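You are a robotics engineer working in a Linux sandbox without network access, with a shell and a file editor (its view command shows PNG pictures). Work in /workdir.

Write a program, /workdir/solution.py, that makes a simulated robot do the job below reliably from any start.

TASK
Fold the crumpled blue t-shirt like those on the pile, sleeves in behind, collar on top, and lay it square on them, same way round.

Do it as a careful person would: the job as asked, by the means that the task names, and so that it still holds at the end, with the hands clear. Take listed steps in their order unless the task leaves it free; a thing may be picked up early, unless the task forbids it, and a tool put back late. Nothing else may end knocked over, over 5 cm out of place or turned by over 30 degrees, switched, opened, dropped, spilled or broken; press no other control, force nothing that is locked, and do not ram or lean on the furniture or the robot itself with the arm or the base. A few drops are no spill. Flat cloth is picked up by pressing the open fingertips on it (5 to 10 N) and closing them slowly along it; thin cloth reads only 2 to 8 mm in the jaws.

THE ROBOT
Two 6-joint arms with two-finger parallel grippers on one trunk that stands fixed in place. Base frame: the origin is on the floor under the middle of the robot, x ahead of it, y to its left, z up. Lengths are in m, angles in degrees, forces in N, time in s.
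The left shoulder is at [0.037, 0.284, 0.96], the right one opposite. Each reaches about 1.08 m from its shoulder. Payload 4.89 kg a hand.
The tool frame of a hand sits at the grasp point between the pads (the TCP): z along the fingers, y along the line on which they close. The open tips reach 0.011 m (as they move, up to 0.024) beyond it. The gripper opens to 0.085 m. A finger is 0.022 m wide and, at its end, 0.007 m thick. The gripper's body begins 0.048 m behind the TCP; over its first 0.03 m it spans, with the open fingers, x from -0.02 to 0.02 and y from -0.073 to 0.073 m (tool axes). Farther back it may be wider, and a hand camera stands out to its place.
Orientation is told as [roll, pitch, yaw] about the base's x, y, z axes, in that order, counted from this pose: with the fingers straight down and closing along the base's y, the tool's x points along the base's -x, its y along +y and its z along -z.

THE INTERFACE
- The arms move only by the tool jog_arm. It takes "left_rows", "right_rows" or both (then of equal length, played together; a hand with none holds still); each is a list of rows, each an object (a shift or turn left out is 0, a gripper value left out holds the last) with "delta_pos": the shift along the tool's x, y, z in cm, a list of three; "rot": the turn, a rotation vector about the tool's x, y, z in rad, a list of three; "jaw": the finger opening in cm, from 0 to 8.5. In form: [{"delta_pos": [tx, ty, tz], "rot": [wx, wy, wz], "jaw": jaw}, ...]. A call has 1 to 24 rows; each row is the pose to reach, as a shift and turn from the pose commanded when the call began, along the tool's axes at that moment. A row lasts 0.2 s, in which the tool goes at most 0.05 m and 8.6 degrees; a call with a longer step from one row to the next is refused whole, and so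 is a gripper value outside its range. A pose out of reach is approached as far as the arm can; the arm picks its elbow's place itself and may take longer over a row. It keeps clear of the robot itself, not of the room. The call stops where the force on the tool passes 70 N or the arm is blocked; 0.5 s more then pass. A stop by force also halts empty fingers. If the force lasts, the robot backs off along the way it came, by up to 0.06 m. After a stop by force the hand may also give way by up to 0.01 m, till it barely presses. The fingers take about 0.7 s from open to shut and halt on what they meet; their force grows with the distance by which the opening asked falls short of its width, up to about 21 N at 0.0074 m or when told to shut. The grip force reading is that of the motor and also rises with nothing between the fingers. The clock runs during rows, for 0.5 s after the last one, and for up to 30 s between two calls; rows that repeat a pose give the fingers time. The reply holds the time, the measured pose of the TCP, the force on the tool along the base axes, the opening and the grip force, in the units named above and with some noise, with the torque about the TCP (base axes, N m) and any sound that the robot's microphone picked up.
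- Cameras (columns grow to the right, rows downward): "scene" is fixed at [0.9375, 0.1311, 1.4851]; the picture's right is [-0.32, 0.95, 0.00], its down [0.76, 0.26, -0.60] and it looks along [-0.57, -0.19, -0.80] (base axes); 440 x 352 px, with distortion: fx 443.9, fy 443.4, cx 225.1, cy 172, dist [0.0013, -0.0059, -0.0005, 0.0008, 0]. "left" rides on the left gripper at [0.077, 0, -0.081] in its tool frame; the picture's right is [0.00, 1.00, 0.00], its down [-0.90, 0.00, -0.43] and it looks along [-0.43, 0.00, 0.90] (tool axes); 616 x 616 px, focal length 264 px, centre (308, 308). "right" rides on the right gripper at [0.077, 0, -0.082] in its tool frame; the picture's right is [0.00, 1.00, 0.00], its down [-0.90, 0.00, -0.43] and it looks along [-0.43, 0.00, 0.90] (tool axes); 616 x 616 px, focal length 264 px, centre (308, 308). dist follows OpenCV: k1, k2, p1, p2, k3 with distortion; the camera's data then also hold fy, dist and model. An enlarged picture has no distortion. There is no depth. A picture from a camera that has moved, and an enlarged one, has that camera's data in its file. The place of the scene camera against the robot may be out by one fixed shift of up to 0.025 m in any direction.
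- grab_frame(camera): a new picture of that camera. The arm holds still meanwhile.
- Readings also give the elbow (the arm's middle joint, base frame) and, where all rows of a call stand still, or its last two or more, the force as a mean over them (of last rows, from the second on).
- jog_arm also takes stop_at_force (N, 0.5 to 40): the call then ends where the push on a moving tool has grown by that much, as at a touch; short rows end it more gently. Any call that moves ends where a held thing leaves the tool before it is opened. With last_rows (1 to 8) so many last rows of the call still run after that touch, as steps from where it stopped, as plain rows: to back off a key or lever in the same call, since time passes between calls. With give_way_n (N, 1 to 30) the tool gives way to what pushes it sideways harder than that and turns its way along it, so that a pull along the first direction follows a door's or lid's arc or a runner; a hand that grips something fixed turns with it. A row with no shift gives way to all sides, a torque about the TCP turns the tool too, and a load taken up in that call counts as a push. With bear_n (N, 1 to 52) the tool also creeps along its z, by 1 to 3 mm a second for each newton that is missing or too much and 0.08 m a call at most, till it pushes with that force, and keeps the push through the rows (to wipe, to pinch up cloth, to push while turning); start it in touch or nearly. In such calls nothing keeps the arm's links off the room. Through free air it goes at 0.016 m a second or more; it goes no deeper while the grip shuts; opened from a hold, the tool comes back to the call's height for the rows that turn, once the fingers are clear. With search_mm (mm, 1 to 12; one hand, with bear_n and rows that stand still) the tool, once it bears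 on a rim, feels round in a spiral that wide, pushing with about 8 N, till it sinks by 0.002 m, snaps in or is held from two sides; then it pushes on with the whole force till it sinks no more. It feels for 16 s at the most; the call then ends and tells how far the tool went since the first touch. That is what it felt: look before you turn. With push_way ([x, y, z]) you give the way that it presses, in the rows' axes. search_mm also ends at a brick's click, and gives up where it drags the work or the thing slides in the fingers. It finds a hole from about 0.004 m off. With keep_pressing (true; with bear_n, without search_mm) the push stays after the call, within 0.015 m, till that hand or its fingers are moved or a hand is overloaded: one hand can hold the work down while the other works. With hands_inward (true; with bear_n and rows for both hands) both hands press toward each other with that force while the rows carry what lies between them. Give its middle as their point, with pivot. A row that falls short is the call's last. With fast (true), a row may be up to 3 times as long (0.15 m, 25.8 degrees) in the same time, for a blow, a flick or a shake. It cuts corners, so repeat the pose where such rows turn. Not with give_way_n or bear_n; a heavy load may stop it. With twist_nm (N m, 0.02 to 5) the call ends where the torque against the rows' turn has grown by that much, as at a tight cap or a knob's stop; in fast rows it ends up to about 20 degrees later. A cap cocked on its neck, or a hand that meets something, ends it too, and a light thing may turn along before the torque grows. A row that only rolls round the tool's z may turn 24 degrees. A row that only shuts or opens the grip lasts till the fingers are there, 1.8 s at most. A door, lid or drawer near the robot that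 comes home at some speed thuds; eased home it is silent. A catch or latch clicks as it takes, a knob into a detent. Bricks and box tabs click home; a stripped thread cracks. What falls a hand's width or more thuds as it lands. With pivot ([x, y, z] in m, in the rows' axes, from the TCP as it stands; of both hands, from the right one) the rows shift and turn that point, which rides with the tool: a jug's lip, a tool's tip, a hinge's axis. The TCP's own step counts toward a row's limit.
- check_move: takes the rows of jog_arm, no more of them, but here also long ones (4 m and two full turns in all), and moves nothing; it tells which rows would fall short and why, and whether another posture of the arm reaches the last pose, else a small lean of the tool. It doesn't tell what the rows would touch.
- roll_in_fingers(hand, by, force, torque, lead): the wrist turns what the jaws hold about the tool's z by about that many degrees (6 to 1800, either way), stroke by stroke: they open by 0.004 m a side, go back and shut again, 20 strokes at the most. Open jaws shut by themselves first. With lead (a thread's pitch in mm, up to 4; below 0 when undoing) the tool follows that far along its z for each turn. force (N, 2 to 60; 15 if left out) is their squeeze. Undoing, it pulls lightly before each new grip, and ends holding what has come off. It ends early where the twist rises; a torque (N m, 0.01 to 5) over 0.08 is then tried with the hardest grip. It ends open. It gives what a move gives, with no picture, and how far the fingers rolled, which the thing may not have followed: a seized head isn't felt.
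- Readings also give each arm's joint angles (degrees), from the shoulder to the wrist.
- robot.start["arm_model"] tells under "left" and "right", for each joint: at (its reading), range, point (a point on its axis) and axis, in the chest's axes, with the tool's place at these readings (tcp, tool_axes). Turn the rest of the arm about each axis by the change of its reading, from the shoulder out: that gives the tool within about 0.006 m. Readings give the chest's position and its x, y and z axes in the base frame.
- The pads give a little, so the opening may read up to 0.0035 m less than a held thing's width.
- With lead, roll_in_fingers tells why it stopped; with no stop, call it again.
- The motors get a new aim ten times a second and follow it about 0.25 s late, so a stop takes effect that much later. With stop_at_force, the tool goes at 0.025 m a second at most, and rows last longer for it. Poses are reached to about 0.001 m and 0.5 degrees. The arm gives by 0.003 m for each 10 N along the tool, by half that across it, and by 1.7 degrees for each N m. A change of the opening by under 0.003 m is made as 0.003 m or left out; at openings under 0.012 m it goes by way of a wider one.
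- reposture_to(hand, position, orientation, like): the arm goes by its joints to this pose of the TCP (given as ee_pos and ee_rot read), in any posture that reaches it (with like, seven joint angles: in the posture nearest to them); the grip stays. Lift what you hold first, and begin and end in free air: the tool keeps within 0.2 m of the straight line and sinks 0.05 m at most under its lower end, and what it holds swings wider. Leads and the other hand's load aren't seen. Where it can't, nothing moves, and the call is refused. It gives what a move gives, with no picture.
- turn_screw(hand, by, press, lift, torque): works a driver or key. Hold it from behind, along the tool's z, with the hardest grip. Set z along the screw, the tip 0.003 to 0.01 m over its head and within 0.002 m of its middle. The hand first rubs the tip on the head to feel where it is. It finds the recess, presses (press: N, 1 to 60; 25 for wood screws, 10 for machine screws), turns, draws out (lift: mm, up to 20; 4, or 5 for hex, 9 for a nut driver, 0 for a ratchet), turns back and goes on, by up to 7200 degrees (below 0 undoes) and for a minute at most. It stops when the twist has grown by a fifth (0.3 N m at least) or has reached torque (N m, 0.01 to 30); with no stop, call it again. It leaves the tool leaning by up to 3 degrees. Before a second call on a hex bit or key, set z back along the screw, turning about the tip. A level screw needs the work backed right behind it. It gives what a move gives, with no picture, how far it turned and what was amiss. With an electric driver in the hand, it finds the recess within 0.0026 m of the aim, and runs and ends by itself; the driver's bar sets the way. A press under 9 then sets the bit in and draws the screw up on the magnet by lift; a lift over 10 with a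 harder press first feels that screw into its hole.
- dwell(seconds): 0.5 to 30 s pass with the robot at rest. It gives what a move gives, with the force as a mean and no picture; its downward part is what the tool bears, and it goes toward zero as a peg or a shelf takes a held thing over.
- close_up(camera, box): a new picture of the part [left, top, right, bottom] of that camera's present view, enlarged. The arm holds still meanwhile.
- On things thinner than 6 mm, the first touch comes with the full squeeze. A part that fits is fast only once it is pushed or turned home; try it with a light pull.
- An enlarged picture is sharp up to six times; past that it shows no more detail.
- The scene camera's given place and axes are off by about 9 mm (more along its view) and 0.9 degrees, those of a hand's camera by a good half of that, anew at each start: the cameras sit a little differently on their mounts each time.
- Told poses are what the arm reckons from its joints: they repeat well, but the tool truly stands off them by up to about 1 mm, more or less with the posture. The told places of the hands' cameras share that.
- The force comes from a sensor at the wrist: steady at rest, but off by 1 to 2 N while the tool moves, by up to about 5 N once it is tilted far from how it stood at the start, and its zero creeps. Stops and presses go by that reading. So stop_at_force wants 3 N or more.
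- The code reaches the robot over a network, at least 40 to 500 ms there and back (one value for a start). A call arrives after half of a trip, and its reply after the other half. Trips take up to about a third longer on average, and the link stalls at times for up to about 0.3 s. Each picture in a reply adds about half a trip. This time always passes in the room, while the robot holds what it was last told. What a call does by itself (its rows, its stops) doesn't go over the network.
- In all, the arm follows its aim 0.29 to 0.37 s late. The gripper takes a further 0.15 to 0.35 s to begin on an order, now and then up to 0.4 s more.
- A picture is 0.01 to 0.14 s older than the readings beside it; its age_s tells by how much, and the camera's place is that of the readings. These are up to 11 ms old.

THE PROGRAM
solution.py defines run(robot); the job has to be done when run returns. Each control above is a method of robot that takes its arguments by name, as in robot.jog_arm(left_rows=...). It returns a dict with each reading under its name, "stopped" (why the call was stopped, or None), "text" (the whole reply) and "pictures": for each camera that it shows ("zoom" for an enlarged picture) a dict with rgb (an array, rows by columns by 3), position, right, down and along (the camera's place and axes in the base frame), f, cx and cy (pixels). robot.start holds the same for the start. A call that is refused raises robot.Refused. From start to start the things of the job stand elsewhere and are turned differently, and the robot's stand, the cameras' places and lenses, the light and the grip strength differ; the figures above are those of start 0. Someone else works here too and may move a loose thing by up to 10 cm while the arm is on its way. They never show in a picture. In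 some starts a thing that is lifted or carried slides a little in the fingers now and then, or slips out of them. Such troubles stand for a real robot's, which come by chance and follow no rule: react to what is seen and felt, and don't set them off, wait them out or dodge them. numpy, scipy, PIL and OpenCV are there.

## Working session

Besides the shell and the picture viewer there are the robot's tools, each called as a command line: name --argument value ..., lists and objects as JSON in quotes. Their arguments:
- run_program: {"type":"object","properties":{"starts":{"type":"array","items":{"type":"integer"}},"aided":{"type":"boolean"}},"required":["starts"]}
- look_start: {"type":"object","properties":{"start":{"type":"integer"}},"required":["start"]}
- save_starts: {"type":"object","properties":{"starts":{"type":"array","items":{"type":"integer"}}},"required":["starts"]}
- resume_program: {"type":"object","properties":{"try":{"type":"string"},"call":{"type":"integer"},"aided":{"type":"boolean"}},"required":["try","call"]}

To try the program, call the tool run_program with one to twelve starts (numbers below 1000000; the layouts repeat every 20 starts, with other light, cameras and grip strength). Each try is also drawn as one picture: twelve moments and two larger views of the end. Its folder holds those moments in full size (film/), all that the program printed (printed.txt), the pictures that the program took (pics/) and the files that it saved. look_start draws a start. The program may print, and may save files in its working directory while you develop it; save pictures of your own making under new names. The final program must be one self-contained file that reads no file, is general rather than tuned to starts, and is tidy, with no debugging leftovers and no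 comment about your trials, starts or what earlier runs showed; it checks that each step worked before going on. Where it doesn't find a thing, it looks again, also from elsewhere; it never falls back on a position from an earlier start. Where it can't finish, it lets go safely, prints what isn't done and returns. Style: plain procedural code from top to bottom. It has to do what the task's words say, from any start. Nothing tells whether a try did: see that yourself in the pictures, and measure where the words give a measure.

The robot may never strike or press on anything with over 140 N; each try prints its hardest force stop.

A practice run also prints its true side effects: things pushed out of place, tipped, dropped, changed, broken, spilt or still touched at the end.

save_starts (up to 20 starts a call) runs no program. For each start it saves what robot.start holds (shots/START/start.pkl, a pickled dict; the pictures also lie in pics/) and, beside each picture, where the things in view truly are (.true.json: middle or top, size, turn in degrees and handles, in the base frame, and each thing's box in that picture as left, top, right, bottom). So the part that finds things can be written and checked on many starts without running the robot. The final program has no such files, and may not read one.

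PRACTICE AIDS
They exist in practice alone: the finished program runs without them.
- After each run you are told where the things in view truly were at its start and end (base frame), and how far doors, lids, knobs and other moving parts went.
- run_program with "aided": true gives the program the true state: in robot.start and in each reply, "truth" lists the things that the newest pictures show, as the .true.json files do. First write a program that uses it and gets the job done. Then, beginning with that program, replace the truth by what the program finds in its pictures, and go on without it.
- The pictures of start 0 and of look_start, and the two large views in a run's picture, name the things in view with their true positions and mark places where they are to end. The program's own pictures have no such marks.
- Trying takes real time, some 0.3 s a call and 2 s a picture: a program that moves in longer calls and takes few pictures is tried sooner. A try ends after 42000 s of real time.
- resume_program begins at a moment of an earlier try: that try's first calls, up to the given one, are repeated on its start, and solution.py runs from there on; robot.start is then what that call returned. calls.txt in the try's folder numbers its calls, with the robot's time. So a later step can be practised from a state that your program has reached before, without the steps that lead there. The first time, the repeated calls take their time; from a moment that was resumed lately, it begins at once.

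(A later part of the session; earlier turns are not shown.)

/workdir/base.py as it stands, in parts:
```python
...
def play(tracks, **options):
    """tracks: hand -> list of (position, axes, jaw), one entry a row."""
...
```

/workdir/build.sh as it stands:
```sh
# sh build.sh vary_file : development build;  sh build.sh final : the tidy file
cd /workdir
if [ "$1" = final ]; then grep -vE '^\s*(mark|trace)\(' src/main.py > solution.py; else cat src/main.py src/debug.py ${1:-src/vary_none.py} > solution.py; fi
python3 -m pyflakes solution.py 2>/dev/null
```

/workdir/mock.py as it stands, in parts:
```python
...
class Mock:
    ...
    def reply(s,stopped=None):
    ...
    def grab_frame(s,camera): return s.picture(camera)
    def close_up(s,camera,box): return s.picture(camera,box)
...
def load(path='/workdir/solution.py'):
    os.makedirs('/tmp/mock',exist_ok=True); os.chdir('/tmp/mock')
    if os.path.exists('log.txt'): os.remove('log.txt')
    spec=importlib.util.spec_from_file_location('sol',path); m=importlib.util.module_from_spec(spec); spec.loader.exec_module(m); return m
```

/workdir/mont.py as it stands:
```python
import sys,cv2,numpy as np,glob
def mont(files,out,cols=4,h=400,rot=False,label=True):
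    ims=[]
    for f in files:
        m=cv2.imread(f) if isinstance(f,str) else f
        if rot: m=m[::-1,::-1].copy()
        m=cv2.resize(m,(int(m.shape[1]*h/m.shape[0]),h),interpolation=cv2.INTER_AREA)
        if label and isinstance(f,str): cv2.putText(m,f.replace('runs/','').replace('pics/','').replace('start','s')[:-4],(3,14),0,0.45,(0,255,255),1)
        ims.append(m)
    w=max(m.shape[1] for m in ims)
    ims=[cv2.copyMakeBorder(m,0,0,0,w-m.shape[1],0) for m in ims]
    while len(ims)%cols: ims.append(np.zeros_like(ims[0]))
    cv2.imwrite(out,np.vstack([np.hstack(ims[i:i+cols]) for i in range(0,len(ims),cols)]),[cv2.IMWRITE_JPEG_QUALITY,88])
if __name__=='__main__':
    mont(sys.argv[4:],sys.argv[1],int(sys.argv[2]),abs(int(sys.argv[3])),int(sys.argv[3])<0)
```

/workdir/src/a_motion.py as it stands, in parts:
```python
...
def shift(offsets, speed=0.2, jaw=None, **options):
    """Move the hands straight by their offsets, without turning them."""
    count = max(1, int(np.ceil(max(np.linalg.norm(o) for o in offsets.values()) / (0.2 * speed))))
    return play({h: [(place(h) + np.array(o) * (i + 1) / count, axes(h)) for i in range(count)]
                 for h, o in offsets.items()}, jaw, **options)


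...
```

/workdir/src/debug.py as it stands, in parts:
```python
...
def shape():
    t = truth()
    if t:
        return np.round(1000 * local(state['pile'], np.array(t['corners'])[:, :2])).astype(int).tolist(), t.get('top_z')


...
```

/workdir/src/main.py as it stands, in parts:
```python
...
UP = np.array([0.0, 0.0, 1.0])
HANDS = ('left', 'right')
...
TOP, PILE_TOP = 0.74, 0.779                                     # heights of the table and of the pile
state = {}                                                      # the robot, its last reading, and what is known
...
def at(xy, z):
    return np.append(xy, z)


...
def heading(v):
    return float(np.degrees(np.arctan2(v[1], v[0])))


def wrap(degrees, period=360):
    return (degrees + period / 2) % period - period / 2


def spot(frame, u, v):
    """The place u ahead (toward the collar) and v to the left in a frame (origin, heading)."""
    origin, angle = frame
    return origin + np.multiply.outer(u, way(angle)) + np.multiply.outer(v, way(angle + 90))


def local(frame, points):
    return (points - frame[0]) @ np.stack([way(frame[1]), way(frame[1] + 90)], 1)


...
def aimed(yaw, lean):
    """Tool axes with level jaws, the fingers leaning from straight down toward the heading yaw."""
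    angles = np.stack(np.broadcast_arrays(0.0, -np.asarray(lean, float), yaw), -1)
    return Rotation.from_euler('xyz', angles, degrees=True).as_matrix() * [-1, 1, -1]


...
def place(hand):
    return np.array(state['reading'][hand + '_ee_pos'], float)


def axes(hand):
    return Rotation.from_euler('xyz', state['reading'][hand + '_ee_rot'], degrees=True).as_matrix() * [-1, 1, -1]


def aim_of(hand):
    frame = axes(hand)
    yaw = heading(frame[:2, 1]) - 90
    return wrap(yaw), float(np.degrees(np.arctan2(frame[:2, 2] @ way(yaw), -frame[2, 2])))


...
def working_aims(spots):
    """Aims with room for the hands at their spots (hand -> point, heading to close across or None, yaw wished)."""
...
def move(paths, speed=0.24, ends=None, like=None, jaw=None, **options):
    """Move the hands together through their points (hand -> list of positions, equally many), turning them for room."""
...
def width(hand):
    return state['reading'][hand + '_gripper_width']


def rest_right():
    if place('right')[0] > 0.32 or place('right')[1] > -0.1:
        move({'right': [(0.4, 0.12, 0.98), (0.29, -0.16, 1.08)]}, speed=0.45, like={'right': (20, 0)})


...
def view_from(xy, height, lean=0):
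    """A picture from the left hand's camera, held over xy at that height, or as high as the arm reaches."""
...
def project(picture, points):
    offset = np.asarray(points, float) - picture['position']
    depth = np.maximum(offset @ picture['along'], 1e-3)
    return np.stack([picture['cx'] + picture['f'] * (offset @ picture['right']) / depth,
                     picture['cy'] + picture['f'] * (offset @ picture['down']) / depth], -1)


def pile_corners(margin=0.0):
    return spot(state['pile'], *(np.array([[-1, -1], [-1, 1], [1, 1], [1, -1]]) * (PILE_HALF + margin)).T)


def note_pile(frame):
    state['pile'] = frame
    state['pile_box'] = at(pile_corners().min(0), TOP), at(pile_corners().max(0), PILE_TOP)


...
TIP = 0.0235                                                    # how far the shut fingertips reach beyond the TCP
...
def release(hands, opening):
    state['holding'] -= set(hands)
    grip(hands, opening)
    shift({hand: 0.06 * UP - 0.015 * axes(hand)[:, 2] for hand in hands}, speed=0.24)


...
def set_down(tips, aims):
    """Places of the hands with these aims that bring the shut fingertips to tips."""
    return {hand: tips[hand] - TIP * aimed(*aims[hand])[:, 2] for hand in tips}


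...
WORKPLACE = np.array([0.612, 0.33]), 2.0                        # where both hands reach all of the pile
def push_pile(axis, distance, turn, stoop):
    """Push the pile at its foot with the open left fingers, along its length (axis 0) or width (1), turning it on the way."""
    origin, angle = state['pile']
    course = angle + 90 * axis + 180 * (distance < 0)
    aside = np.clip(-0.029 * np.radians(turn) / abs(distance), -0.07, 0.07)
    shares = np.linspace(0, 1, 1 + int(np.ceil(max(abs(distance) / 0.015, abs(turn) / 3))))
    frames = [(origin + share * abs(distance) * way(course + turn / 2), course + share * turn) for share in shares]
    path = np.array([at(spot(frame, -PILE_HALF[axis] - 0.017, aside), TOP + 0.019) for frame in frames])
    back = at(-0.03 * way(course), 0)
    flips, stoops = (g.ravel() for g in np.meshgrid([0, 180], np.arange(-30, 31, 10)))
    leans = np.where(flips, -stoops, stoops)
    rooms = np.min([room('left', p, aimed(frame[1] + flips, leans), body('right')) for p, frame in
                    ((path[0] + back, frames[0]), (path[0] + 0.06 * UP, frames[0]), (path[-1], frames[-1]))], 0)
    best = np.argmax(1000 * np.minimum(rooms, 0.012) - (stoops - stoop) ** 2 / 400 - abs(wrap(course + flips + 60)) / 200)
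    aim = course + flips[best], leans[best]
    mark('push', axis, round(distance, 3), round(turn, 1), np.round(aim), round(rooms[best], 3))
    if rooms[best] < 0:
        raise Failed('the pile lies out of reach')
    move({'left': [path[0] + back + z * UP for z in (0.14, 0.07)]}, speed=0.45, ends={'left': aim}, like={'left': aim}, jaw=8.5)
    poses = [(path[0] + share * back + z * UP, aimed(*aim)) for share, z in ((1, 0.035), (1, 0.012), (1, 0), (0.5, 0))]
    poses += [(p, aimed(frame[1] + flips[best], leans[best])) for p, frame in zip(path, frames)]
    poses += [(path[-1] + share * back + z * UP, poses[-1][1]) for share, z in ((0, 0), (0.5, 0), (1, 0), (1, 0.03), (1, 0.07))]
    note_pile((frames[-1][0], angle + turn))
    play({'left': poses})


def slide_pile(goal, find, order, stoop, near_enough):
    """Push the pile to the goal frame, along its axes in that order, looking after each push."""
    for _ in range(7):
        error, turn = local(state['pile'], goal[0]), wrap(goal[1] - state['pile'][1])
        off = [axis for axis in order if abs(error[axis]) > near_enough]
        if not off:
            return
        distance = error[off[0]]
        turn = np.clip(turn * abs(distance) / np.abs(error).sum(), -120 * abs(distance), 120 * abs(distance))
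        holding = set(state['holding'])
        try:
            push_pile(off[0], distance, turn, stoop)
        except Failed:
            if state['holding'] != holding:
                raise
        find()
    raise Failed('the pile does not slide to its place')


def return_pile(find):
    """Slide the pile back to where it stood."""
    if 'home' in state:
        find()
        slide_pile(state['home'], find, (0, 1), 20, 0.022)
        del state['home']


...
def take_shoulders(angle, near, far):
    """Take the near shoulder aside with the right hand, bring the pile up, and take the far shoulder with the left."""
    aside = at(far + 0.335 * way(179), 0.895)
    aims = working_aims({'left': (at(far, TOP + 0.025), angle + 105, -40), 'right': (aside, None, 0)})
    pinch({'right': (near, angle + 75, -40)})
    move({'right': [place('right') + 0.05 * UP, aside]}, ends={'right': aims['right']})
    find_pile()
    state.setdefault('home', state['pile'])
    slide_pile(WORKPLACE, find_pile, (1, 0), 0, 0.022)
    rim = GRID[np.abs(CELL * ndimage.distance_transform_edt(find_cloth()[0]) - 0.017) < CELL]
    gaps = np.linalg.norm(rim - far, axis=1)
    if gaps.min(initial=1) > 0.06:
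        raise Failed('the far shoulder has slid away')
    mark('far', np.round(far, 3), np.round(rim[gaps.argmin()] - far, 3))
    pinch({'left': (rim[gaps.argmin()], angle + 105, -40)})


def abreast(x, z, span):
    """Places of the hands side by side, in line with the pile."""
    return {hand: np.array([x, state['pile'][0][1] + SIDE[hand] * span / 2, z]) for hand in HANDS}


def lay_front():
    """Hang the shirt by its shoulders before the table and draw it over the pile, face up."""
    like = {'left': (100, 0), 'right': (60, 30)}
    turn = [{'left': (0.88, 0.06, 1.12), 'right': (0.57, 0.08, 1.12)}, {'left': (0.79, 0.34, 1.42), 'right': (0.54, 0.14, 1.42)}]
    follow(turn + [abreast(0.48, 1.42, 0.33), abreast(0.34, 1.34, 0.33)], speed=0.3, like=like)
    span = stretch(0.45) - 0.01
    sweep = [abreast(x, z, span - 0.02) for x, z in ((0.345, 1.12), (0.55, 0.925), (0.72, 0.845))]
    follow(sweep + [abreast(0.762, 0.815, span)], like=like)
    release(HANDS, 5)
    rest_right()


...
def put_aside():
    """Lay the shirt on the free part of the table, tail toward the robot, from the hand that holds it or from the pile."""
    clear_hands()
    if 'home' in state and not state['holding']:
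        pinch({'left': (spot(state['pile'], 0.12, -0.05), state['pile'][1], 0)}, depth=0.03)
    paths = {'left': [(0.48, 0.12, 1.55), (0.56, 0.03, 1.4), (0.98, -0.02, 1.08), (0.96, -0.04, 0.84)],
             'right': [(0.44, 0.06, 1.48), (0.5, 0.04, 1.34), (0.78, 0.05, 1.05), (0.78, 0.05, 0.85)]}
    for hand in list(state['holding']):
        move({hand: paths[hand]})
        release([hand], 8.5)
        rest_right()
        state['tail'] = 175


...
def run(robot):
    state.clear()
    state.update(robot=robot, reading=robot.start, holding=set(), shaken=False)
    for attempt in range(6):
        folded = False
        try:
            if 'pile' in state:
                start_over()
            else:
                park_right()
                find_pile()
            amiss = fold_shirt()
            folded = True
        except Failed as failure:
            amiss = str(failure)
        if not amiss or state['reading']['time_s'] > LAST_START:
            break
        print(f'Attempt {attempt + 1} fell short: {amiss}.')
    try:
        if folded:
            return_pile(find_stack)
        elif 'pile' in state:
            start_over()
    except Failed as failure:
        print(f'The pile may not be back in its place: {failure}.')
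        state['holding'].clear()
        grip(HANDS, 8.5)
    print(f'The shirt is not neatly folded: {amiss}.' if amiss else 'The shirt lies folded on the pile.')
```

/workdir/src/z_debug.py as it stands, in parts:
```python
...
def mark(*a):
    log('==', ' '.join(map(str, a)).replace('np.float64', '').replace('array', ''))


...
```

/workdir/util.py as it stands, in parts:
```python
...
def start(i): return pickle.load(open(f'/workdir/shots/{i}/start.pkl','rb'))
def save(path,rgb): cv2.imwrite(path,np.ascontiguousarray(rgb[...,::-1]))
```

```bash
cd /workdir && f=$(grep -l 'passed its limit' runs/01[5-9]*/log.txt); echo $f; grep -v '^     T' $f | grep -B9 -A12 'passed its limit' | cut -c1-230; grep -l 'passed its limit' runs/01*/log.txt; for f in runs/01[79]_*/log.txt; do awk -v f=$f '/== front/{n++} /== shoulder/{n=0} n==1&&/== (side|pinch|grip|held)/{printf "%s;", substr($0,4)} END{print ""}' $f | sed -E "s/[()',]//g; s/left/L/g; s/right/R/g; s/ +/ /g; s/\.0 / /g; s/ 0\.00([0-9])([0-9])/ \1.\2/g" | cut -c1-260; done | grep .
```

```text
runs/016_start17/log.txt
== side 0.208 0.182
== side 0.218 0.154
#52 t=137.9 w=3330 l:[0.5129, 0.5004, 0.8134] a(-90,0) F[0.8, 0.6, 0.8] w55.2 g0.0 r:[0.4928, 0.1185, 0.8147] a(90,-0) F[-0.7, -0.2, 1.2] w55.6 g0.1 
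#53 t=141.5 w=3383 l:[0.5136, 0.5023, 0.7631] a(-90,0) F[-0.6, 0.3, 2.3] w55.6 g0.0 r:[0.4926, 0.1181, 0.8148] a(90,0) F[-0.4, -0.1, 1.1] w55.6 g0.2 
== pinch left [0.513 0.503] ((-90.0), (0.0)) z -0.0004
#54 t=145.2 w=3551 l:[0.5134, 0.5022, 0.7635] a(-90,0) F[-0.3, 0.3, 1.3] w55.2 g0.0 r:[0.4931, 0.1172, 0.7621] a(90,0) F[-1.7, -0.5, 3.1] w55.6 g0.2 
== pinch right [0.493 0.117] ((90.0), (0.0)) z -0.0014
#55 t=150.1 w=3824 l:[0.5142, 0.5019, 0.7665] a(-90,0) F[-2.6, -1.1, 10.8] w6.1 g1.4 r:[0.4936, 0.1178, 0.766] a(90,0) F[-1.3, 0.5, 14.8] w7.1 g6.7 
#56 t=151.1 w=3886 l:[0.515, 0.5029, 0.7673] a(-90,0) F[-0.1, -0.4, 2.7] w3.2 g42.6 r:[0.4935, 0.1178, 0.7672] a(90,0) F[-1.0, -0.6, 2.8] w6.3 g3.4 
  !! stopped: stopped in row 1 (left hand): the force on the tool passed its limit at 78 N (the readings are from after the stop); the commanded pose is now the measured one
== grip ('left', 0.0032, 42.6, 2.7) ('right', 0.0063, 3.4, 2.8)
#57 t=152.2 w=3932 l:[0.515, 0.5028, 0.7669] a(-90,0) F[-0.5, -0.9, 4.9] w3.2 g42.8 r:[0.494, 0.1179, 0.7667] a(90,0) F[-0.6, -0.5, 2.7] w10.5 g0.3 
#58 t=153.8 w=3995 l:[0.515, 0.5029, 0.7669] a(-90,0) F[-0.4, -1.0, 4.5] w3.2 g42.8 r:[0.4937, 0.118, 0.7665] a(90,0) F[-1.4, 0.0, 2.7] w3.6 g42.7 
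== grip ('left', 0.0032, 42.8, 4.5) ('right', 0.0036, 42.7, 2.7)
#59 t=154.7 w=4031 l:[0.5146, 0.5026, 0.7795] a(-90,0) F[0.3, -0.2, 0.0] w3.2 g42.8 r:[0.4934, 0.1179, 0.7792] a(90,0) F[-1.4, -0.6, 0.4] w3.6 g42.8 
== held ('left', 0.0032, 42.8) ('right', 0.0036, 42.8)
#60 t=158.0 w=4154 l:[0.6353, 0.4922, 1.189] a(-90,0) F[0.1, 0.4, -1.0] w3.2 g42.6 r:[0.6522, 0.1074, 1.1892] a(140,-30) F[0.1, 1.6, -2.5] w3.6 g43.0 
#61 t=161.3 w=4249 l:[0.6345, 0.4909, 1.1894] a(-90,0) F[0.0, -2.3, 0.0] w3.2 g43.2 r:[0.6552, 0.0532, 1.1898] a(140,-30) F[-0.4, 3.7, -2.3] w3.6 g43.5 
== span 0.438 l3:0.263 r2:0.253
#62 t=167.1 w=4438 l:[0.4352, 0.5055, 0.811] a(-90,0) F[0.8, -0.1, 0.4] w3.2 g42.8 r:[0.4528, 0.0768, 0.8103] a(90,-0) F[0.0, 0.4, 0.9] w3.6 g42.4 
#63 t=168.7 w=4489 l:[0.4351, 0.5055, 0.811] a(-90,0) F[0.4, 0.2, 0.7] w25.2 g0.1 r:[0.4528, 0.0768, 0.8105] a(90,-0) F[0.1, -0.3, 0.8] w24.4 g0.0 
#64 t=169.8 w=4490 l:[0.4354, 0.5057, 0.8857] a(-90,0) F[0.2, -0.1, -0.6] w25.2 g0.0 r:[0.4527, 0.077, 0.8853] a(90,-0) F[-1.1, -0.5, 0.1] w24.4 g0.0 
runs/010_start10/log.txt
runs/010_start2/log.txt
runs/010_start7/log.txt
runs/014_start9/log.txt
runs/016_start17/log.txt
side 0.212 0.16;side 0.213 0.176;pinch L [0.501 0.53 ] -90 0 z 1.5;pinch R [0.505 0.145] 90 0 z 1.7;grip L 4.8 20.7 4 R 4.5 20.6 10.6;held L 4.5 21 R 3.9 20.8;
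side 0.225 0.188;side 0.201 0.148;pinch L [0.551 0.521] -90 0 z 1.1;pinch R [0.527 0.135] 90 0 z 1.1;grip L 4.4 4 4.2 R 7.1 6.2 10.3;grip L 2.7 30.3 1.5 R 3.6 30.8 1.4;held L 2.7 30.5 R 3.6 31.4;
side 0.192 0.154;side 0.215 0.182;pinch L [0.496 0.506] -90 0 z 2.2;pinch R [0.49 0.139] 90 0 z 2.6;grip L 7.6 5.8 17.3 R 7.9 5.6 10.0;grip L 4.7 20.7 0.4 R 4.3 20.2 3.2;held L 4.7 20.8 R 4.3 21.1;
side 0.218 0.19;side 0.225 0.146;pinch L [0.505 0.502] -90 0 z 0.7;pinch R [0.498 0.099] 90 0 z 1.2;grip L 5.3 3.9 31.5 R 3.5 26.2 7.9;grip L 3.5 25.7 23.1 R 3.5 26.2 7.4;held L 3.5 25.6 R 3.5 25.2;
side 0.218 0.18;side 0.225 0.156;pinch L [0.511 0.505] -90 0 z 1.0;pinch R [0.508 0.102] 90 -10 z -0.0002;grip L 3.1 40.8 1.8 R 6.5 5.4 12.9;grip L 3.1 41.1 24.1 R 3.9 10.8 0.5;grip L 3.1 40.5 3.4 R 3.6 27.3 0.4;held L 3.1 40.4 R 3.6 27.4;
side 0.181 0.138;side 0.225 0.198;pinch L [0.522 0.515] -90 0 z 1.3;pinch R [0.509 0.149] 90 0 z 0.1;grip L 6.2 3.8 2.7 R 8.6 5.5 11.0;grip L 3.9 8 35.4 R 2.7 6 2.5;grip L 4.3 6.9 8.1 R 2.3 30.3 2.4;held L 3.1 29.8 R 2.3 30.1;pinch R [0.509 0.149] 90 0 z -0.00
side 0.185 0.132;side 0.225 0.204;pinch L [0.495 0.522] -90 0 z 2.0;pinch R [0.486 0.152] 90 0 z 1.5;grip L 3.5 3.1 9.8 R 3.8 7.7 10.8;grip L 2.6 23.9 1.8 R 3.2 21.1 1.1;held L 2.6 23.4 R 3.2 20.7;
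side 0.218 0.177;side 0.21 0.159;pinch L [0.485 0.531] -90 0 z 0.7;pinch R [0.498 0.144] 90 0 z 1.5;grip L 3.2 26.9 38.3 R 3.5 26.4 11.1;held L 3.2 26.9 R 3.2 26.8;
side 0.214 0.171;side 0.219 0.165;pinch L [0.487 0.519] -90 0 z 0.7;pinch R [0.521 0.127] 90 0 z 2.3;grip L 3.2 41.5 3.9 R 7.6 13.7 13.4;grip L 3.2 42 21.6 R 6.3 17.6 2.0;held L 3.2 42 R 6.3 18.1;
side 0.204 0.16;side 0.219 0.176;pinch L [0.517 0.505] -90 0 z 0.9;pinch R [0.534 0.122] 90 -10 z 0.3;grip L 3.9 30.4 3.5 R 5.9 3.3 11.9;grip L 3.9 29.7 10.8 R 3.9 7.6 2.4;grip L 3.9 30 4.3 R 3.6 20.3 2.3;held L 3.6 29.5 R 3.6 20.7;
side 0.209 0.166;side 0.219 0.17;pinch L [0.51 0.515] -90 0 z 1.0;pinch R [0.496 0.127] 90 0 z 0.8;grip L 3.6 27.7 34.2 R 7.7 4.4 10.3;grip L 3.6 27.5 4 R 4.1 9.4 1.9;grip L 3.6 27.4 4.9 R 3.2 20.7 1.9;held L 3.6 27.7 R 3.2 20.4;
side 0.211 0.196;side 0.204 0.14;pinch L [0.519 0.511] -90 0 z 2.1;pinch R [0.516 0.131] 90 0 z 1.0;grip L 6.1 6.6 10.6 R 3.2 45 9.7;grip L 4.7 12.9 1.7 R 3.2 44.8 10.4;grip L 3.6 44.4 1.6 R 3.2 44.8 10.0;held L 3.6 45 R 3.2 44.8;
side 0.212 0.149;side 0.225 0.187;pinch L [0.509 0.544] -90 0 z 1.1;pinch R [0.526 0.148] 90 0 z 1.1;grip L 4.1 28.1 3.5 R 7.6 5.6 10.8;grip L 4.1 28 3.9 R 3.2 27.8 3.2;held L 4.1 28.2 R 3.2 27.7;
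side 0.197 0.154;side 0.219 0.182;pinch L [0.51 0.52] -100 0 z 1.2;pinch R [0.465 0.146] 80 0 z 1.5;grip L 3.2 38.9 3.8 R 0.006 5.9 11.2;grip L 3.2 38.6 5.7 R 3.6 38.8 1.3;held L 3.2 38.7 R 3.6 39.0;
side 0.215 0.161;side 0.224 0.175;pinch L [0.474 0.517] -90 0 z 0.9;pinch R [0.485 0.118] 90 0 z 0.1;grip L 4.4 5.5 2.2 R 0.004 20.5 18.0;grip L 3.6 20.9 1.1 R 0.004 21.1 11.8;held L 3.6 20.6 R 3.6 20.6;
side 0.199 0.138;side 0.225 0.198;pinch L [0.513 0.541] -90 0 z 1.2;pinch R [0.513 0.157] 90 0 z 1.0;grip L 6.5 2.1 3.2 R 7.1 5 11.1;grip L 3.6 7.6 2.4 R 4.1 21.8 1.6;grip L 2.7 17.5 1.8 R 4.1 21.6 1.5;held L 2.7 18.1 R 4.1 21.8;
side 0.199 0.117;side 0.225 0.219;pinch L [0.502 0.562] -90 0 z 0.9;pinch R [0.492 0.164] 90 0 z 1.3;grip L 0.006 5.9 4.2 R 7.6 9.4 8.7;grip L 3.6 40.2 1.7 R 3.6 40.7 1.6;held L 3.6 41.1 R 3.6 41.3;
side 0.218 0.148;side 0.225 0.188;pinch L [0.485 0.548] -90 0 z 0.7;pinch R [0.485 0.145] 90 0 z 1.0;grip L 3.1 36.7 2.6 R 6.8 4.3 12.4;grip L 3.1 36.1 0.9 R 3.6 8.5 1.4;grip L 3.1 36.7 2.7 R 2.9 31.3 2.7;held L 3.1 36.8 R 2.9 31.1;
side 0.219 0.169;side 0.21 0.167;pinch L [0.475 0.516] -90 0 z 0.7;pinch R [0.475 0.126] 90 0 z 2.3;grip L 4.6 3.7 3.7 R 7.7 9.2 11.3;grip L 3.2 24.4 0.7 R 4.6 5.1 2.3;grip L 3.2 25.4 1 R 2.4 24.9 2.2;held L 3.2 24.6 R 2.4 25.1;pinch R [0.475 0.126] 90 0 z 1.6
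side 0.21 0.163;side 0.219 0.173;pinch L [0.478 0.521] -90 0 z 1.1;pinch R [0.478 0.132] 90 0 z 3.9;grip L 3.7 38.1 3.2 R 5.3 5 10.1;grip L 3.7 37.9 3.8 R 2.1 9.2 0.4;grip L 3.7 38 -0.2 R 1.6 37.6 0.2;held L 3.7 37.3 R 1.6 38.3;pinch R [0.478 0.132] 90 0 z 2.4
```

```bash
cd /workdir && ls shots/0/pics; cat shots/0/pics/*left*.true.json | tr -d ' \n' | cut -c1-1800; echo; sed -n '95,123p' runs/020_start43/calls.txt | awk '{printf "%s:%s%s ", $1,$2,($4=="grab_frame"?"P":"")}'; sed -n 298,312p solution.py; python3 - <<'E'
import cv2,numpy as np,mont
ims=[]
for s in range(36,48):
    im=cv2.imread(f'runs/020_start{s}/film.png')
    a=cv2.resize(im[600:1000,70:570],None,fx=1,fy=1)
    cv2.putText(a,str(s),(10,30),0,1,(0,0,255),2); ims.append(a)
mont.mont(ims,'v/a.jpg',4,330)
E
```

```text
000_left.json
000_left.png
000_left.true.json
000_right.json
000_right.png
000_right.true.json
000_scene.json
000_scene.png
000_scene.true.json
{"time_s":0.0,"things":[{"name":"blueworkt-shirt","centre":[0.759,-0.069,0.779],"corners":[[0.802,-0.19,0.786],[0.903,-0.073,0.743],[0.662,0.062,0.752],[0.625,-0.115,0.746]],"top_z":0.852,"own_corners":[[0.64,-0.013,0.742],[0.715,-0.046,0.742],[0.74,-0.135,0.741],[0.692,0.059,0.741]],"lies_open":0.14,"neck":[0.879,-0.091,0.742],"box":[55,265,230,421]}]}

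95:241.0P 96:245.4 97:247.7 98:250.1 99:255.6 100:261.3 101:264.8 102:270.4 103:271.9 104:273.2 105:274.0 106:278.5 107:282.6 108:283.9 109:285.0 110:287.6 111:289.8 112:289.9P 113:291.0 114:291.1P 115:293.7 116:297.8 117:300.0 118:300.1P 119:302.1 120:305.6 121:308.6 122:310.6 123:310.7P 
def rest_right():
    if place('right')[0] > 0.32 or place('right')[1] > -0.1:
        move({'right': [(0.4, 0.12, 0.98), (0.29, -0.16, 1.08)]}, speed=0.45, like={'right': (20, 0)})


def park_right():
    """Bring the right hand round the near edge of the panel."""
    here = place('right')
    if here[0] > 0.43 and -0.38 < here[1] < -0.25:
        shift({'right': [0, -0.38 - here[1], 0]})
    shift({'right': [0.32 - here[0], 0, 0]})
    move({'right': [(0.28, -0.2, 1.1)]}, speed=0.45, ends={'right': (20, 0)})
```

View /workdir/v/a.jpg

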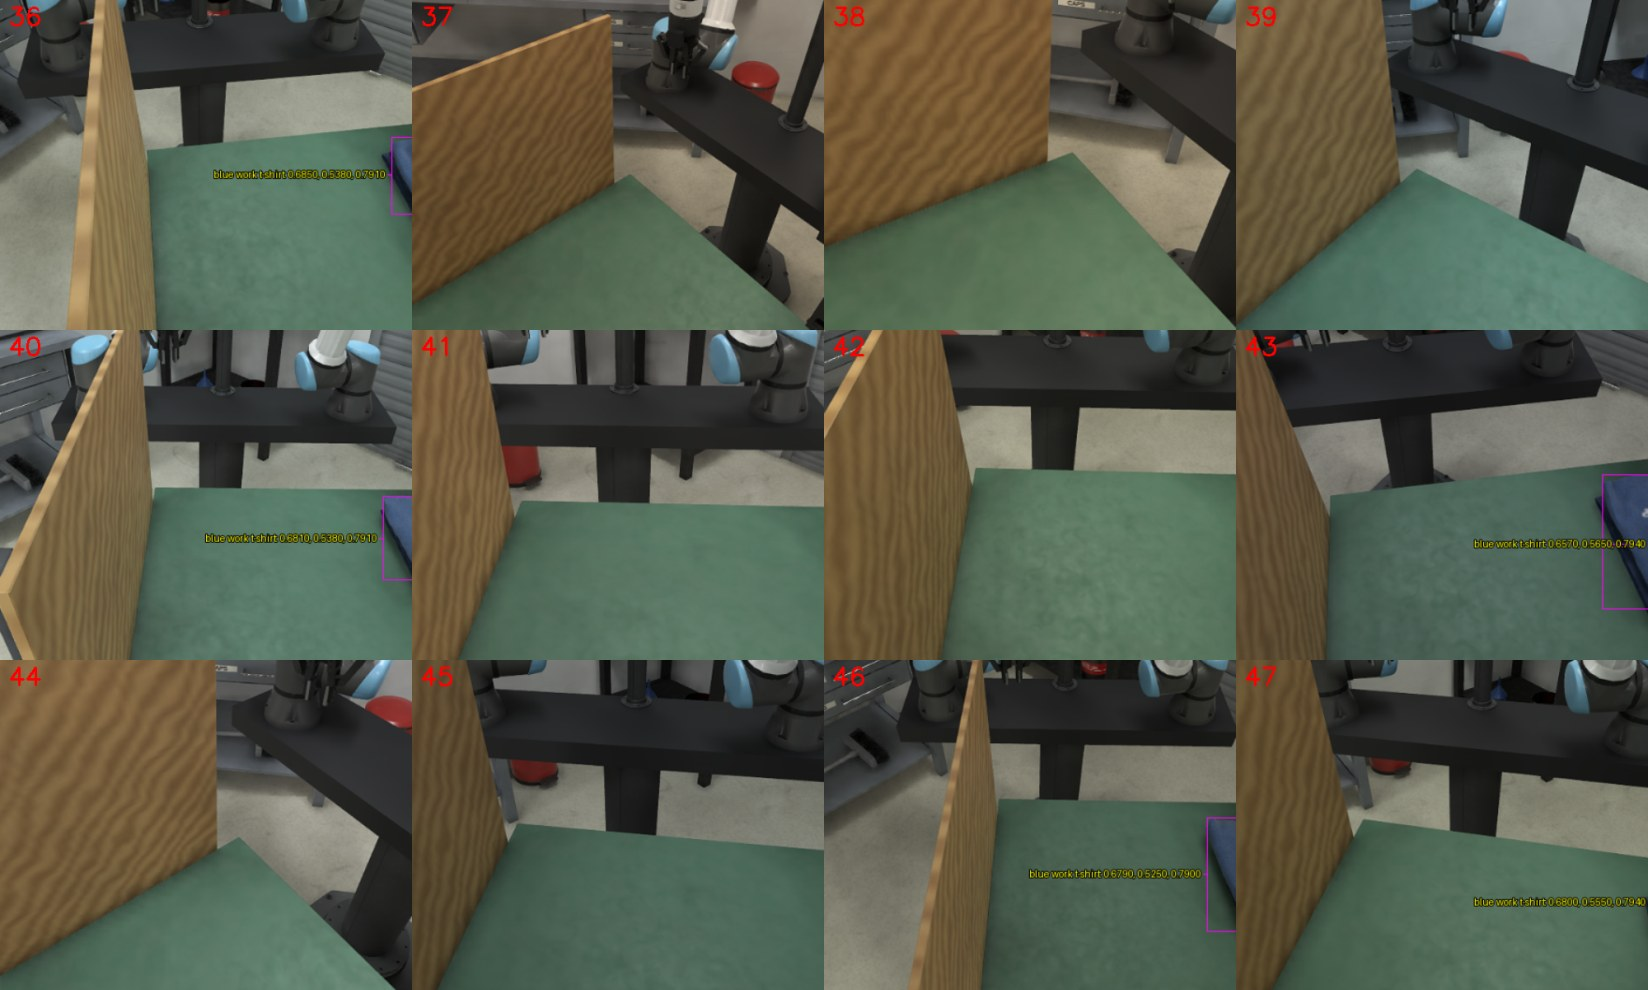

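```bash
cd /workdir && cp solution.py src/solution_020.py && cp src/main.py src/main_020.py && python3 - <<'E'
s=open('src/main.py').read()
def rep(a,b):
    global s
    assert s.count(a)==1,a
    s=s.replace(a,b)
rep("def slide_pile(goal, find, order, stoop, near_enough):","def slide_pile(goal, find, order, stoop):")
rep("""        error, turn = local(state['pile'], goal[0]), wrap(goal[1] - state['pile'][1])
        off = [axis for axis in order if abs(error[axis]) > near_enough]
""","""        origin, angle = state['pile']
        turn = wrap(goal[1] - angle)
        error = local((origin, angle + 0.6 * turn), goal[0])
        off = [axis for axis in order if abs(error[axis]) > 0.021]
""")
rep("""    if 'home' in state:
        find()
        slide_pile(state['home'], find, (0, 1), 20, 0.022)
        del state['home']
""","""    if state['away']:
        find()
        slide_pile(state['home'], find, (0, 1), 20)
        state['away'] = False
""")
rep("""    slide_pile(WORKPLACE, find_pile, (1, 0), 0, 0.022)
""","""    state['away'] = True
    slide_pile(WORKPLACE, find_pile, (1, 0), 0)
""")
rep("if 'home' in state and not state['holding']:","if state['away'] and not state['holding']:")
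rep("holding=set(), shaken=False)","holding=set(), shaken=False, away=False)")
rep("abreast(0.762, 0.815, span)","abreast(0.772, 0.815, span)")
open('src/main.py','w').write(s)
E
cat > src/exp_base.py <<'E'


def inspect_packet(name):
    from PIL import Image
    pile = state['pile']
    top = view_from(spot(pile, -0.02, -0.02), PILE_TOP + 0.48)
    mark('shape', name, shape())
    print(name, shape())
    move({'left': [(0.6, 0.68, 0.92)], 'right': [(0.42, 0.05, 0.92)]}, ends={'left': (-90, 50), 'right': (50, 50)}, speed=0.45, jaw=8.5)
    robot = state['robot']
    out = []
    for cam in ('scene', 'left', 'right'):
        p = robot.grab_frame(camera=cam)['pictures'][cam]
        px = project(p, [at(c, z) for c in pile_corners(0.02) for z in (TOP, PILE_TOP + 0.05)])
        h, w = p['rgb'].shape[:2]
        box = [*np.clip(px.min(0), 0, (w, h)), *np.clip(px.max(0), 0, (w, h))]
        z = robot.close_up(camera=cam, box=[int(b) for b in box])['pictures']['zoom']['rgb']
        Image.fromarray(z if cam == 'scene' else z[::-1, ::-1]).save(f'{name}_{cam}.jpg', quality=92)
    g = np.stack(np.meshgrid(np.arange(0.22, -0.22, -0.001), np.arange(0.19, -0.19, -0.001), indexing='ij'), -1)
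    xy = spot(pile, g[..., 0], g[..., 1])
    px = project(top, np.dstack([xy, np.full(xy.shape[:2], 0.79)])).astype('f4')
    Image.fromarray(cv2.remap(top['rgb'], px[..., 0], px[..., 1], cv2.INTER_CUBIC)).save(f'{name}_top.jpg', quality=92)


def resumed(robot):
    state.clear()
    state.update(robot=robot, reading=robot.start, holding=set(HANDS), shaken=True, away=True)
    tips = {h: (place(h) + TIP * axes(h)[:, 2])[:2] for h in HANDS}
    angle = heading(tips['left'] - tips['right'])
    note_pile((spot((tips['right'], angle), 0.157 - 0.006, 0.128), angle))
    print('pile', state['pile'], [np.round(aim_of(h)) for h in HANDS], [width(h) for h in HANDS])


def vary(robot):
    pass
E
cat > src/e1.py <<'E'


def _run(robot):
    resumed(robot)
    release(HANDS, 2.5)
    rest_right()
    inspect_packet('plain')
E
cat src/exp_base.py src/e1.py > src/vary_exp.py; sh build.sh src/vary_exp.py
cat > t32.py <<'E'
import mock,numpy as np,kin
m=mock.load()
r=mock.Mock(3,lambda s:[],verbose=True)
pile=(np.array([0.612,0.33]),2.)
m.state.update(reading=r.start); m.note_pile(pile)
T={h:m.at(m.spot(pile,u,-0.128),0.79) for h,u in (('left',0.093),('right',-0.151))}
A=m.working_aims({h:(p+m.TIP*m.UP,2.,0) for h,p in T.items()}); P=m.set_down(T,A)
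for h in T: r.p[h]=P[h]; r.R[h]=m.aimed(*A[h]); r.w[h]=0.005
pics=r.start['pictures']; r.start=r.reply(); r.start['pictures']=pics
old=r.picture
r.close_up=lambda camera,box:{'pictures':{'zoom':pics['scene']}}
m.run(r); print(r.t); print(''.join(l for l in open('log.txt') if not l.startswith('#')))
E
python3 -W ignore t32.py
```

```text
pile (array([0.61204835, 0.32998364]), 1.9967881079878276) [array([0., 0.]), array([0., 0.])] [0.005, 0.005]
1 t=2 1 l[0.71 0.21 0.81](0,0) r[0.47 0.2  0.81](0,0) 
2 t=4 2 l[0.71 0.21 0.89](0,0) r[0.47 0.2  0.89](0,0) 
3 t=6 6 r[ 0.29 -0.16  1.08](20,0) 
4 t=8 7 l[0.59 0.23 1.26](-90,0) 
plain None
6 t=11 8 l[0.6  0.68 0.92](-90,50) r[0.42 0.05 0.92](50,50) 
12.100000000000001
== picture
== shape plain None
```

resume_program --try "020_start43" --call 107 --aided true

```text
start 43: the program ran to its end; ended at 293 s after 12 calls; force stops 0; side effects: clean tees was pushed out of place; picture: runs/021_start43/film.png
truly, at the start (base frame, m): blue work t-shirt middle [0.759, -0.069, 0.779], its own corners (two of the hem, then the upper outer ends) [[0.64, -0.013, 0.742], [0.715, -0.046, 0.742], [0.74, -0.135, 0.741], [0.692, 0.059, 0.741]], the middle of its top edge [0.879, -0.091, 0.742], 14% lying open; folded work t-shirt middle [0.694, 0.571, 0.769], turned -88.0 degrees; folded work t-shirt middle [0.686, 0.57, 0.749], turned -90.0 degrees
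truly, at the end (base frame, m): blue work t-shirt middle [0.575, 0.322, 0.795], its own corners (two of the hem, then the upper outer ends) [[0.714, 0.406, 0.781], [0.598, 0.263, 0.781], [0.621, 0.285, 0.787], [0.63, 0.346, 0.803]], the middle of its top edge [0.765, 0.3, 0.781], 29% lying open; folded work t-shirt middle [0.61, 0.326, 0.769], turned -88.0 degrees; folded work t-shirt middle [0.609, 0.326, 0.749], turned -89.0 degrees
pile (array([0.60424858, 0.32401182]), 3.1132353508719204) [array([ 0., -0.]), array([0., 0.])] [0.0036, 0.0048]
plain ([[151, -141], [133, 142], [-172, 128], [-182, -133]], 0.833)
```

```bash
cd /workdir; ls runs/021_start43; python3 mont.py v/a.jpg 2 640 runs/021_start43/plain_{top,scene,left,right}.jpg
```

```text
calls.txt
film
film.png
log.txt
pics
plain_left.jpg
plain_right.jpg
plain_scene.jpg
plain_top.jpg
printed.txt
solution.py
```

View /workdir/v/a.jpg

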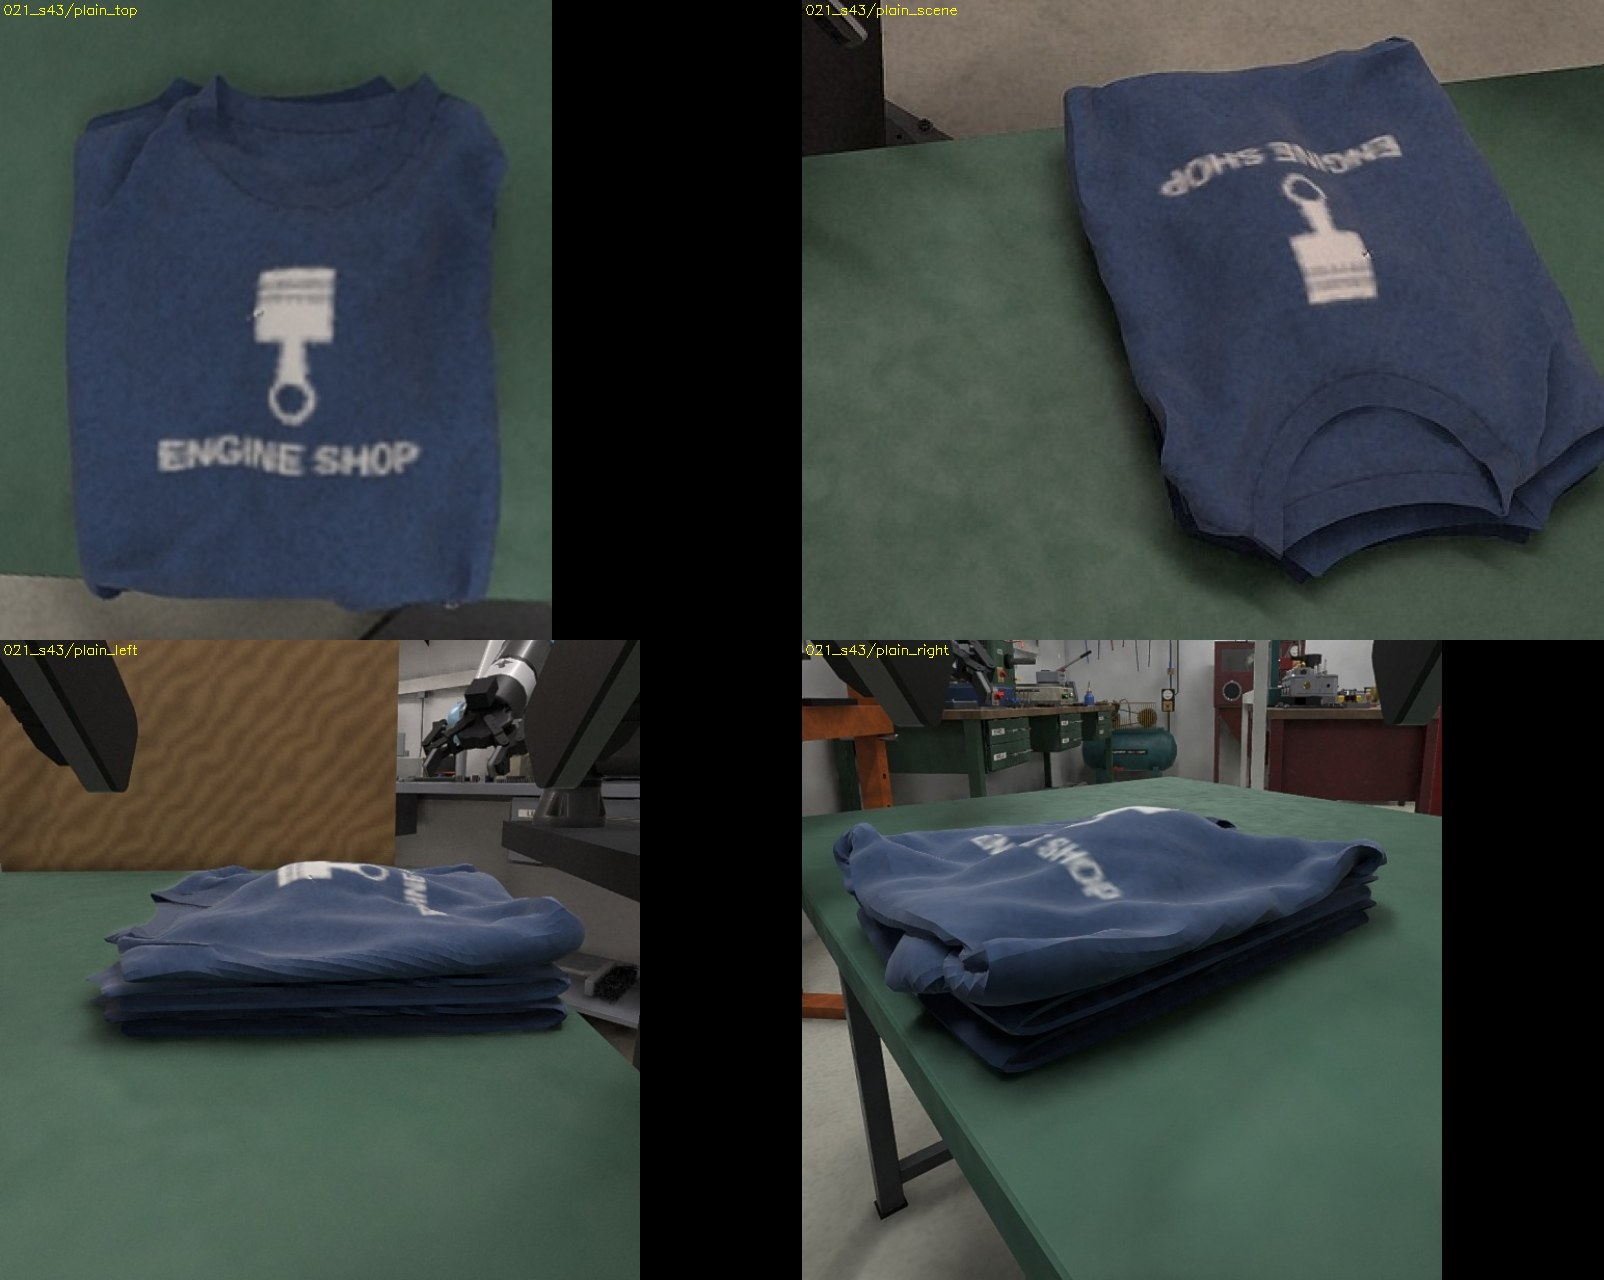

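```bash
cd /workdir && cat > src/e1.py <<'E'


def _run(robot):
    resumed(robot)
    release(HANDS, 2.5)
    rest_right()
    pile = state['pile']
    print('before', shape())
    move({'left': [at(spot(pile, 0.03, 0), PILE_TOP + 0.085)]}, ends={'left': (0, 0)}, jaw=4)
    for u in (0.03, -0.02, -0.07):
        shift({'left': at(spot(pile, u, 0), PILE_TOP + 0.085) - place('left')})
        shift({'left': -0.03 * UP})
        p = place('left')
        play({'left': [(p - h * UP, axes('left')) for h in np.arange(0.004, 0.036, 0.004)]}, stop_at_force=8)
        z, f = place('left')[2] - PILE_TOP, state['reading']['left_force']
        shift({'left': (PILE_TOP + 0.085 - place('left')[2]) * UP})
        print(u, round(z, 4), f, shape())
    inspect_packet('pat')
E
cat src/exp_base.py src/e1.py > src/vary_exp.py; sh build.sh src/vary_exp.py; python3 -W ignore t32.py | tail -8
```

```text
-0.07 0.023 [0, 0, 0] None
17 t=35 7 l[0.59 0.23 1.26](-90,0) 
pat None
19 t=38 8 l[0.6  0.68 0.92](-90,50) r[0.42 0.05 0.92](50,50) 
39.4
== picture
== shape pat None
```

resume_program --try "020_start43" --call 107 --aided true

```text
start 43: the program ran to its end; ended at 311 s after 25 calls; force stops 0; side effects: clean tees was pushed out of place; picture: runs/022_start43/film.png
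truly, at the start (base frame, m): blue work t-shirt middle [0.759, -0.069, 0.779], its own corners (two of the hem, then the upper outer ends) [[0.64, -0.013, 0.742], [0.715, -0.046, 0.742], [0.74, -0.135, 0.741], [0.692, 0.059, 0.741]], the middle of its top edge [0.879, -0.091, 0.742], 14% lying open; folded work t-shirt middle [0.694, 0.571, 0.769], turned -88.0 degrees; folded work t-shirt middle [0.686, 0.57, 0.749], turned -90.0 degrees
truly, at the end (base frame, m): blue work t-shirt middle [0.576, 0.323, 0.792], its own corners (two of the hem, then the upper outer ends) [[0.714, 0.406, 0.781], [0.598, 0.263, 0.781], [0.622, 0.284, 0.785], [0.629, 0.348, 0.8]], the middle of its top edge [0.765, 0.3, 0.781], 29% lying open; folded work t-shirt middle [0.61, 0.326, 0.769], turned -88.0 degrees; folded work t-shirt middle [0.609, 0.326, 0.749], turned -89.0 degrees
pile (array([0.60424858, 0.32401182]), 3.1132353508719204) [array([ 0., -0.]), array([0., 0.])] [0.0036, 0.0048]
before ([[151, -141], [133, 142], [-172, 128], [-182, -133]], 0.833)
0.03 0.0379 [0.1, 0.8, 3.5] ([[151, -141], [133, 142], [-172, 128], [-181, -133]], 0.827)
-0.02 0.0382 [-0.9, 0.3, 4.8] ([[151, -141], [133, 142], [-172, 128], [-181, -133]], 0.826)
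-0.07 0.0335 [0.3, -0.5, 4.2] ([[151, -141], [133, 142], [-172, 128], [-181, -133]], 0.826)
pat ([[151, -141], [133, 142], [-172, 128], [-181, -133]], 0.826)
```

```bash
cd /workdir; python3 mont.py v/a.jpg 4 480 runs/022_start43/pat_{top,scene,left,right}.jpg
```

```text
(no output)
```

View /workdir/v/a.jpg

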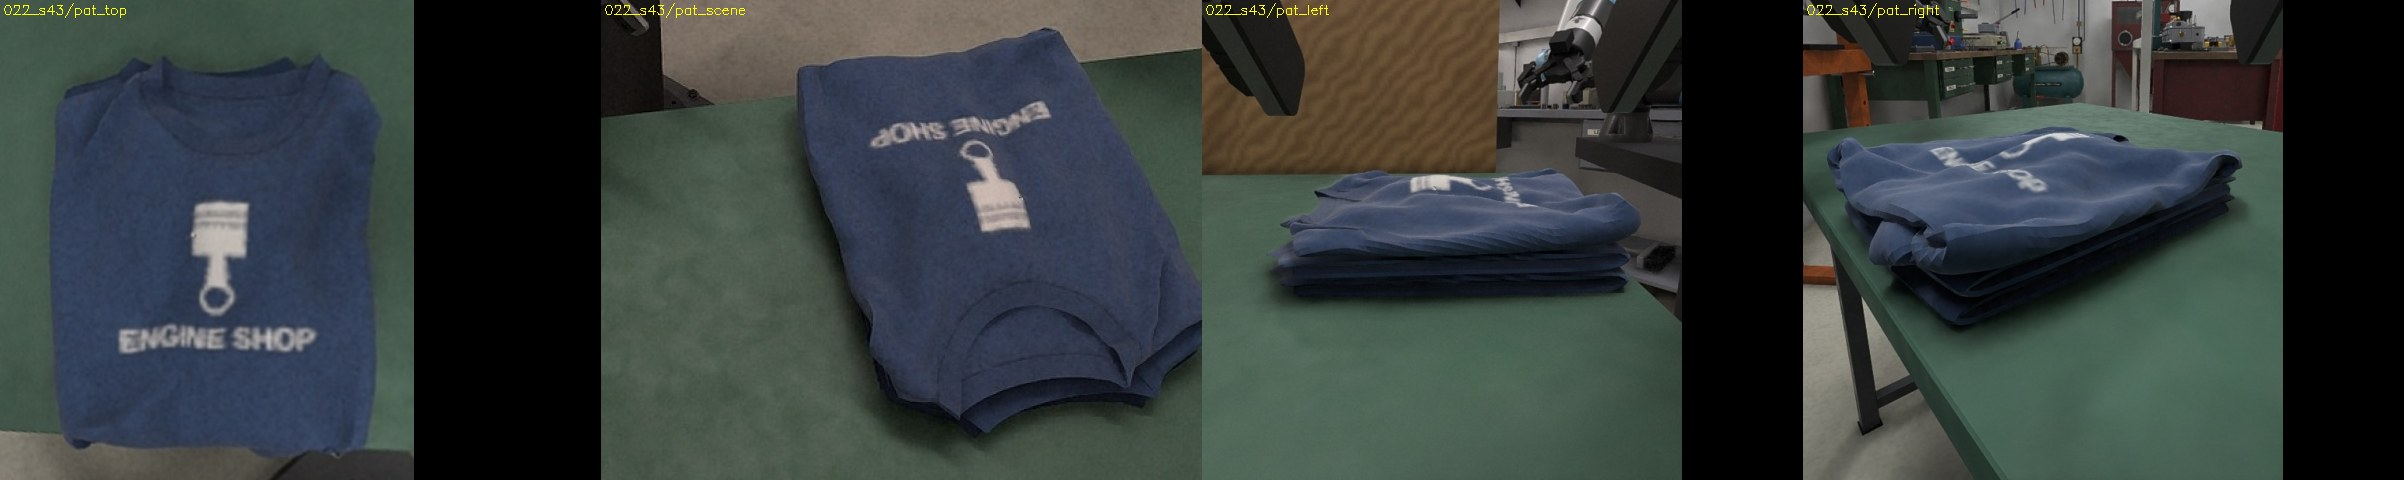

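```bash
cd /workdir && cat > src/e1.py <<'E'


def _run(robot):
    resumed(robot)
    release(HANDS, 2.5)
    rest_right()
    pile = state['pile']
    move({'left': [at(spot(pile, 0.07, 0), PILE_TOP + 0.085)]}, ends={'left': (0, 0)}, jaw=5)
    for line, low in (([(u, 0) for u in (0.07, 0.02, -0.03, -0.08)], 0.036), ([(-0.15, v) for v in (0, -0.09, 0.09)], 0.031),
                      ([(u, 0.09) for u in (-0.1, -0.04, 0.02, 0.08)], 0.033), ([(u, -0.09) for u in (0.08, 0.02, -0.04, -0.1)], 0.033)):
        poses, last = [], place('left')
        for u, v in line:
            top = at(spot(pile, u, v), PILE_TOP + 0.08)
            if np.linalg.norm(top - last) > 0.12:
                poses.append((top + last) / 2)
            poses += [top, top] + [top + (low - 0.08) * UP] * 2 + [top]
            last = top
        play({'left': [(p, aimed(0, 0)) for p in poses]}, fast=True)
        print(line, shape())
    inspect_packet('pat')
E
cat src/exp_base.py src/e1.py > src/vary_exp.py; sh build.sh src/vary_exp.py; python3 -W ignore t32.py | tail -14
```

```text
[(0.07, 0), (0.02, 0), (-0.03, 0), (-0.08, 0)] None
6 t=16 16 l[0.46 0.41 0.86](0,0) 
[(-0.15, 0), (-0.15, -0.09), (-0.15, 0.09)] None
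7 t=21 20 l[0.69 0.42 0.86](0,0) 
[(-0.1, 0.09), (-0.04, 0.09), (0.02, 0.09), (0.08, 0.09)] None
8 t=26 21 l[0.52 0.24 0.86](0,0) 
[(0.08, -0.09), (0.02, -0.09), (-0.04, -0.09), (-0.1, -0.09)] None
9 t=29 7 l[0.59 0.23 1.26](-90,0) 
pat None
11 t=31 8 l[0.6  0.68 0.92](-90,50) r[0.42 0.05 0.92](50,50) 
32.6
== picture
== shape pat None
```

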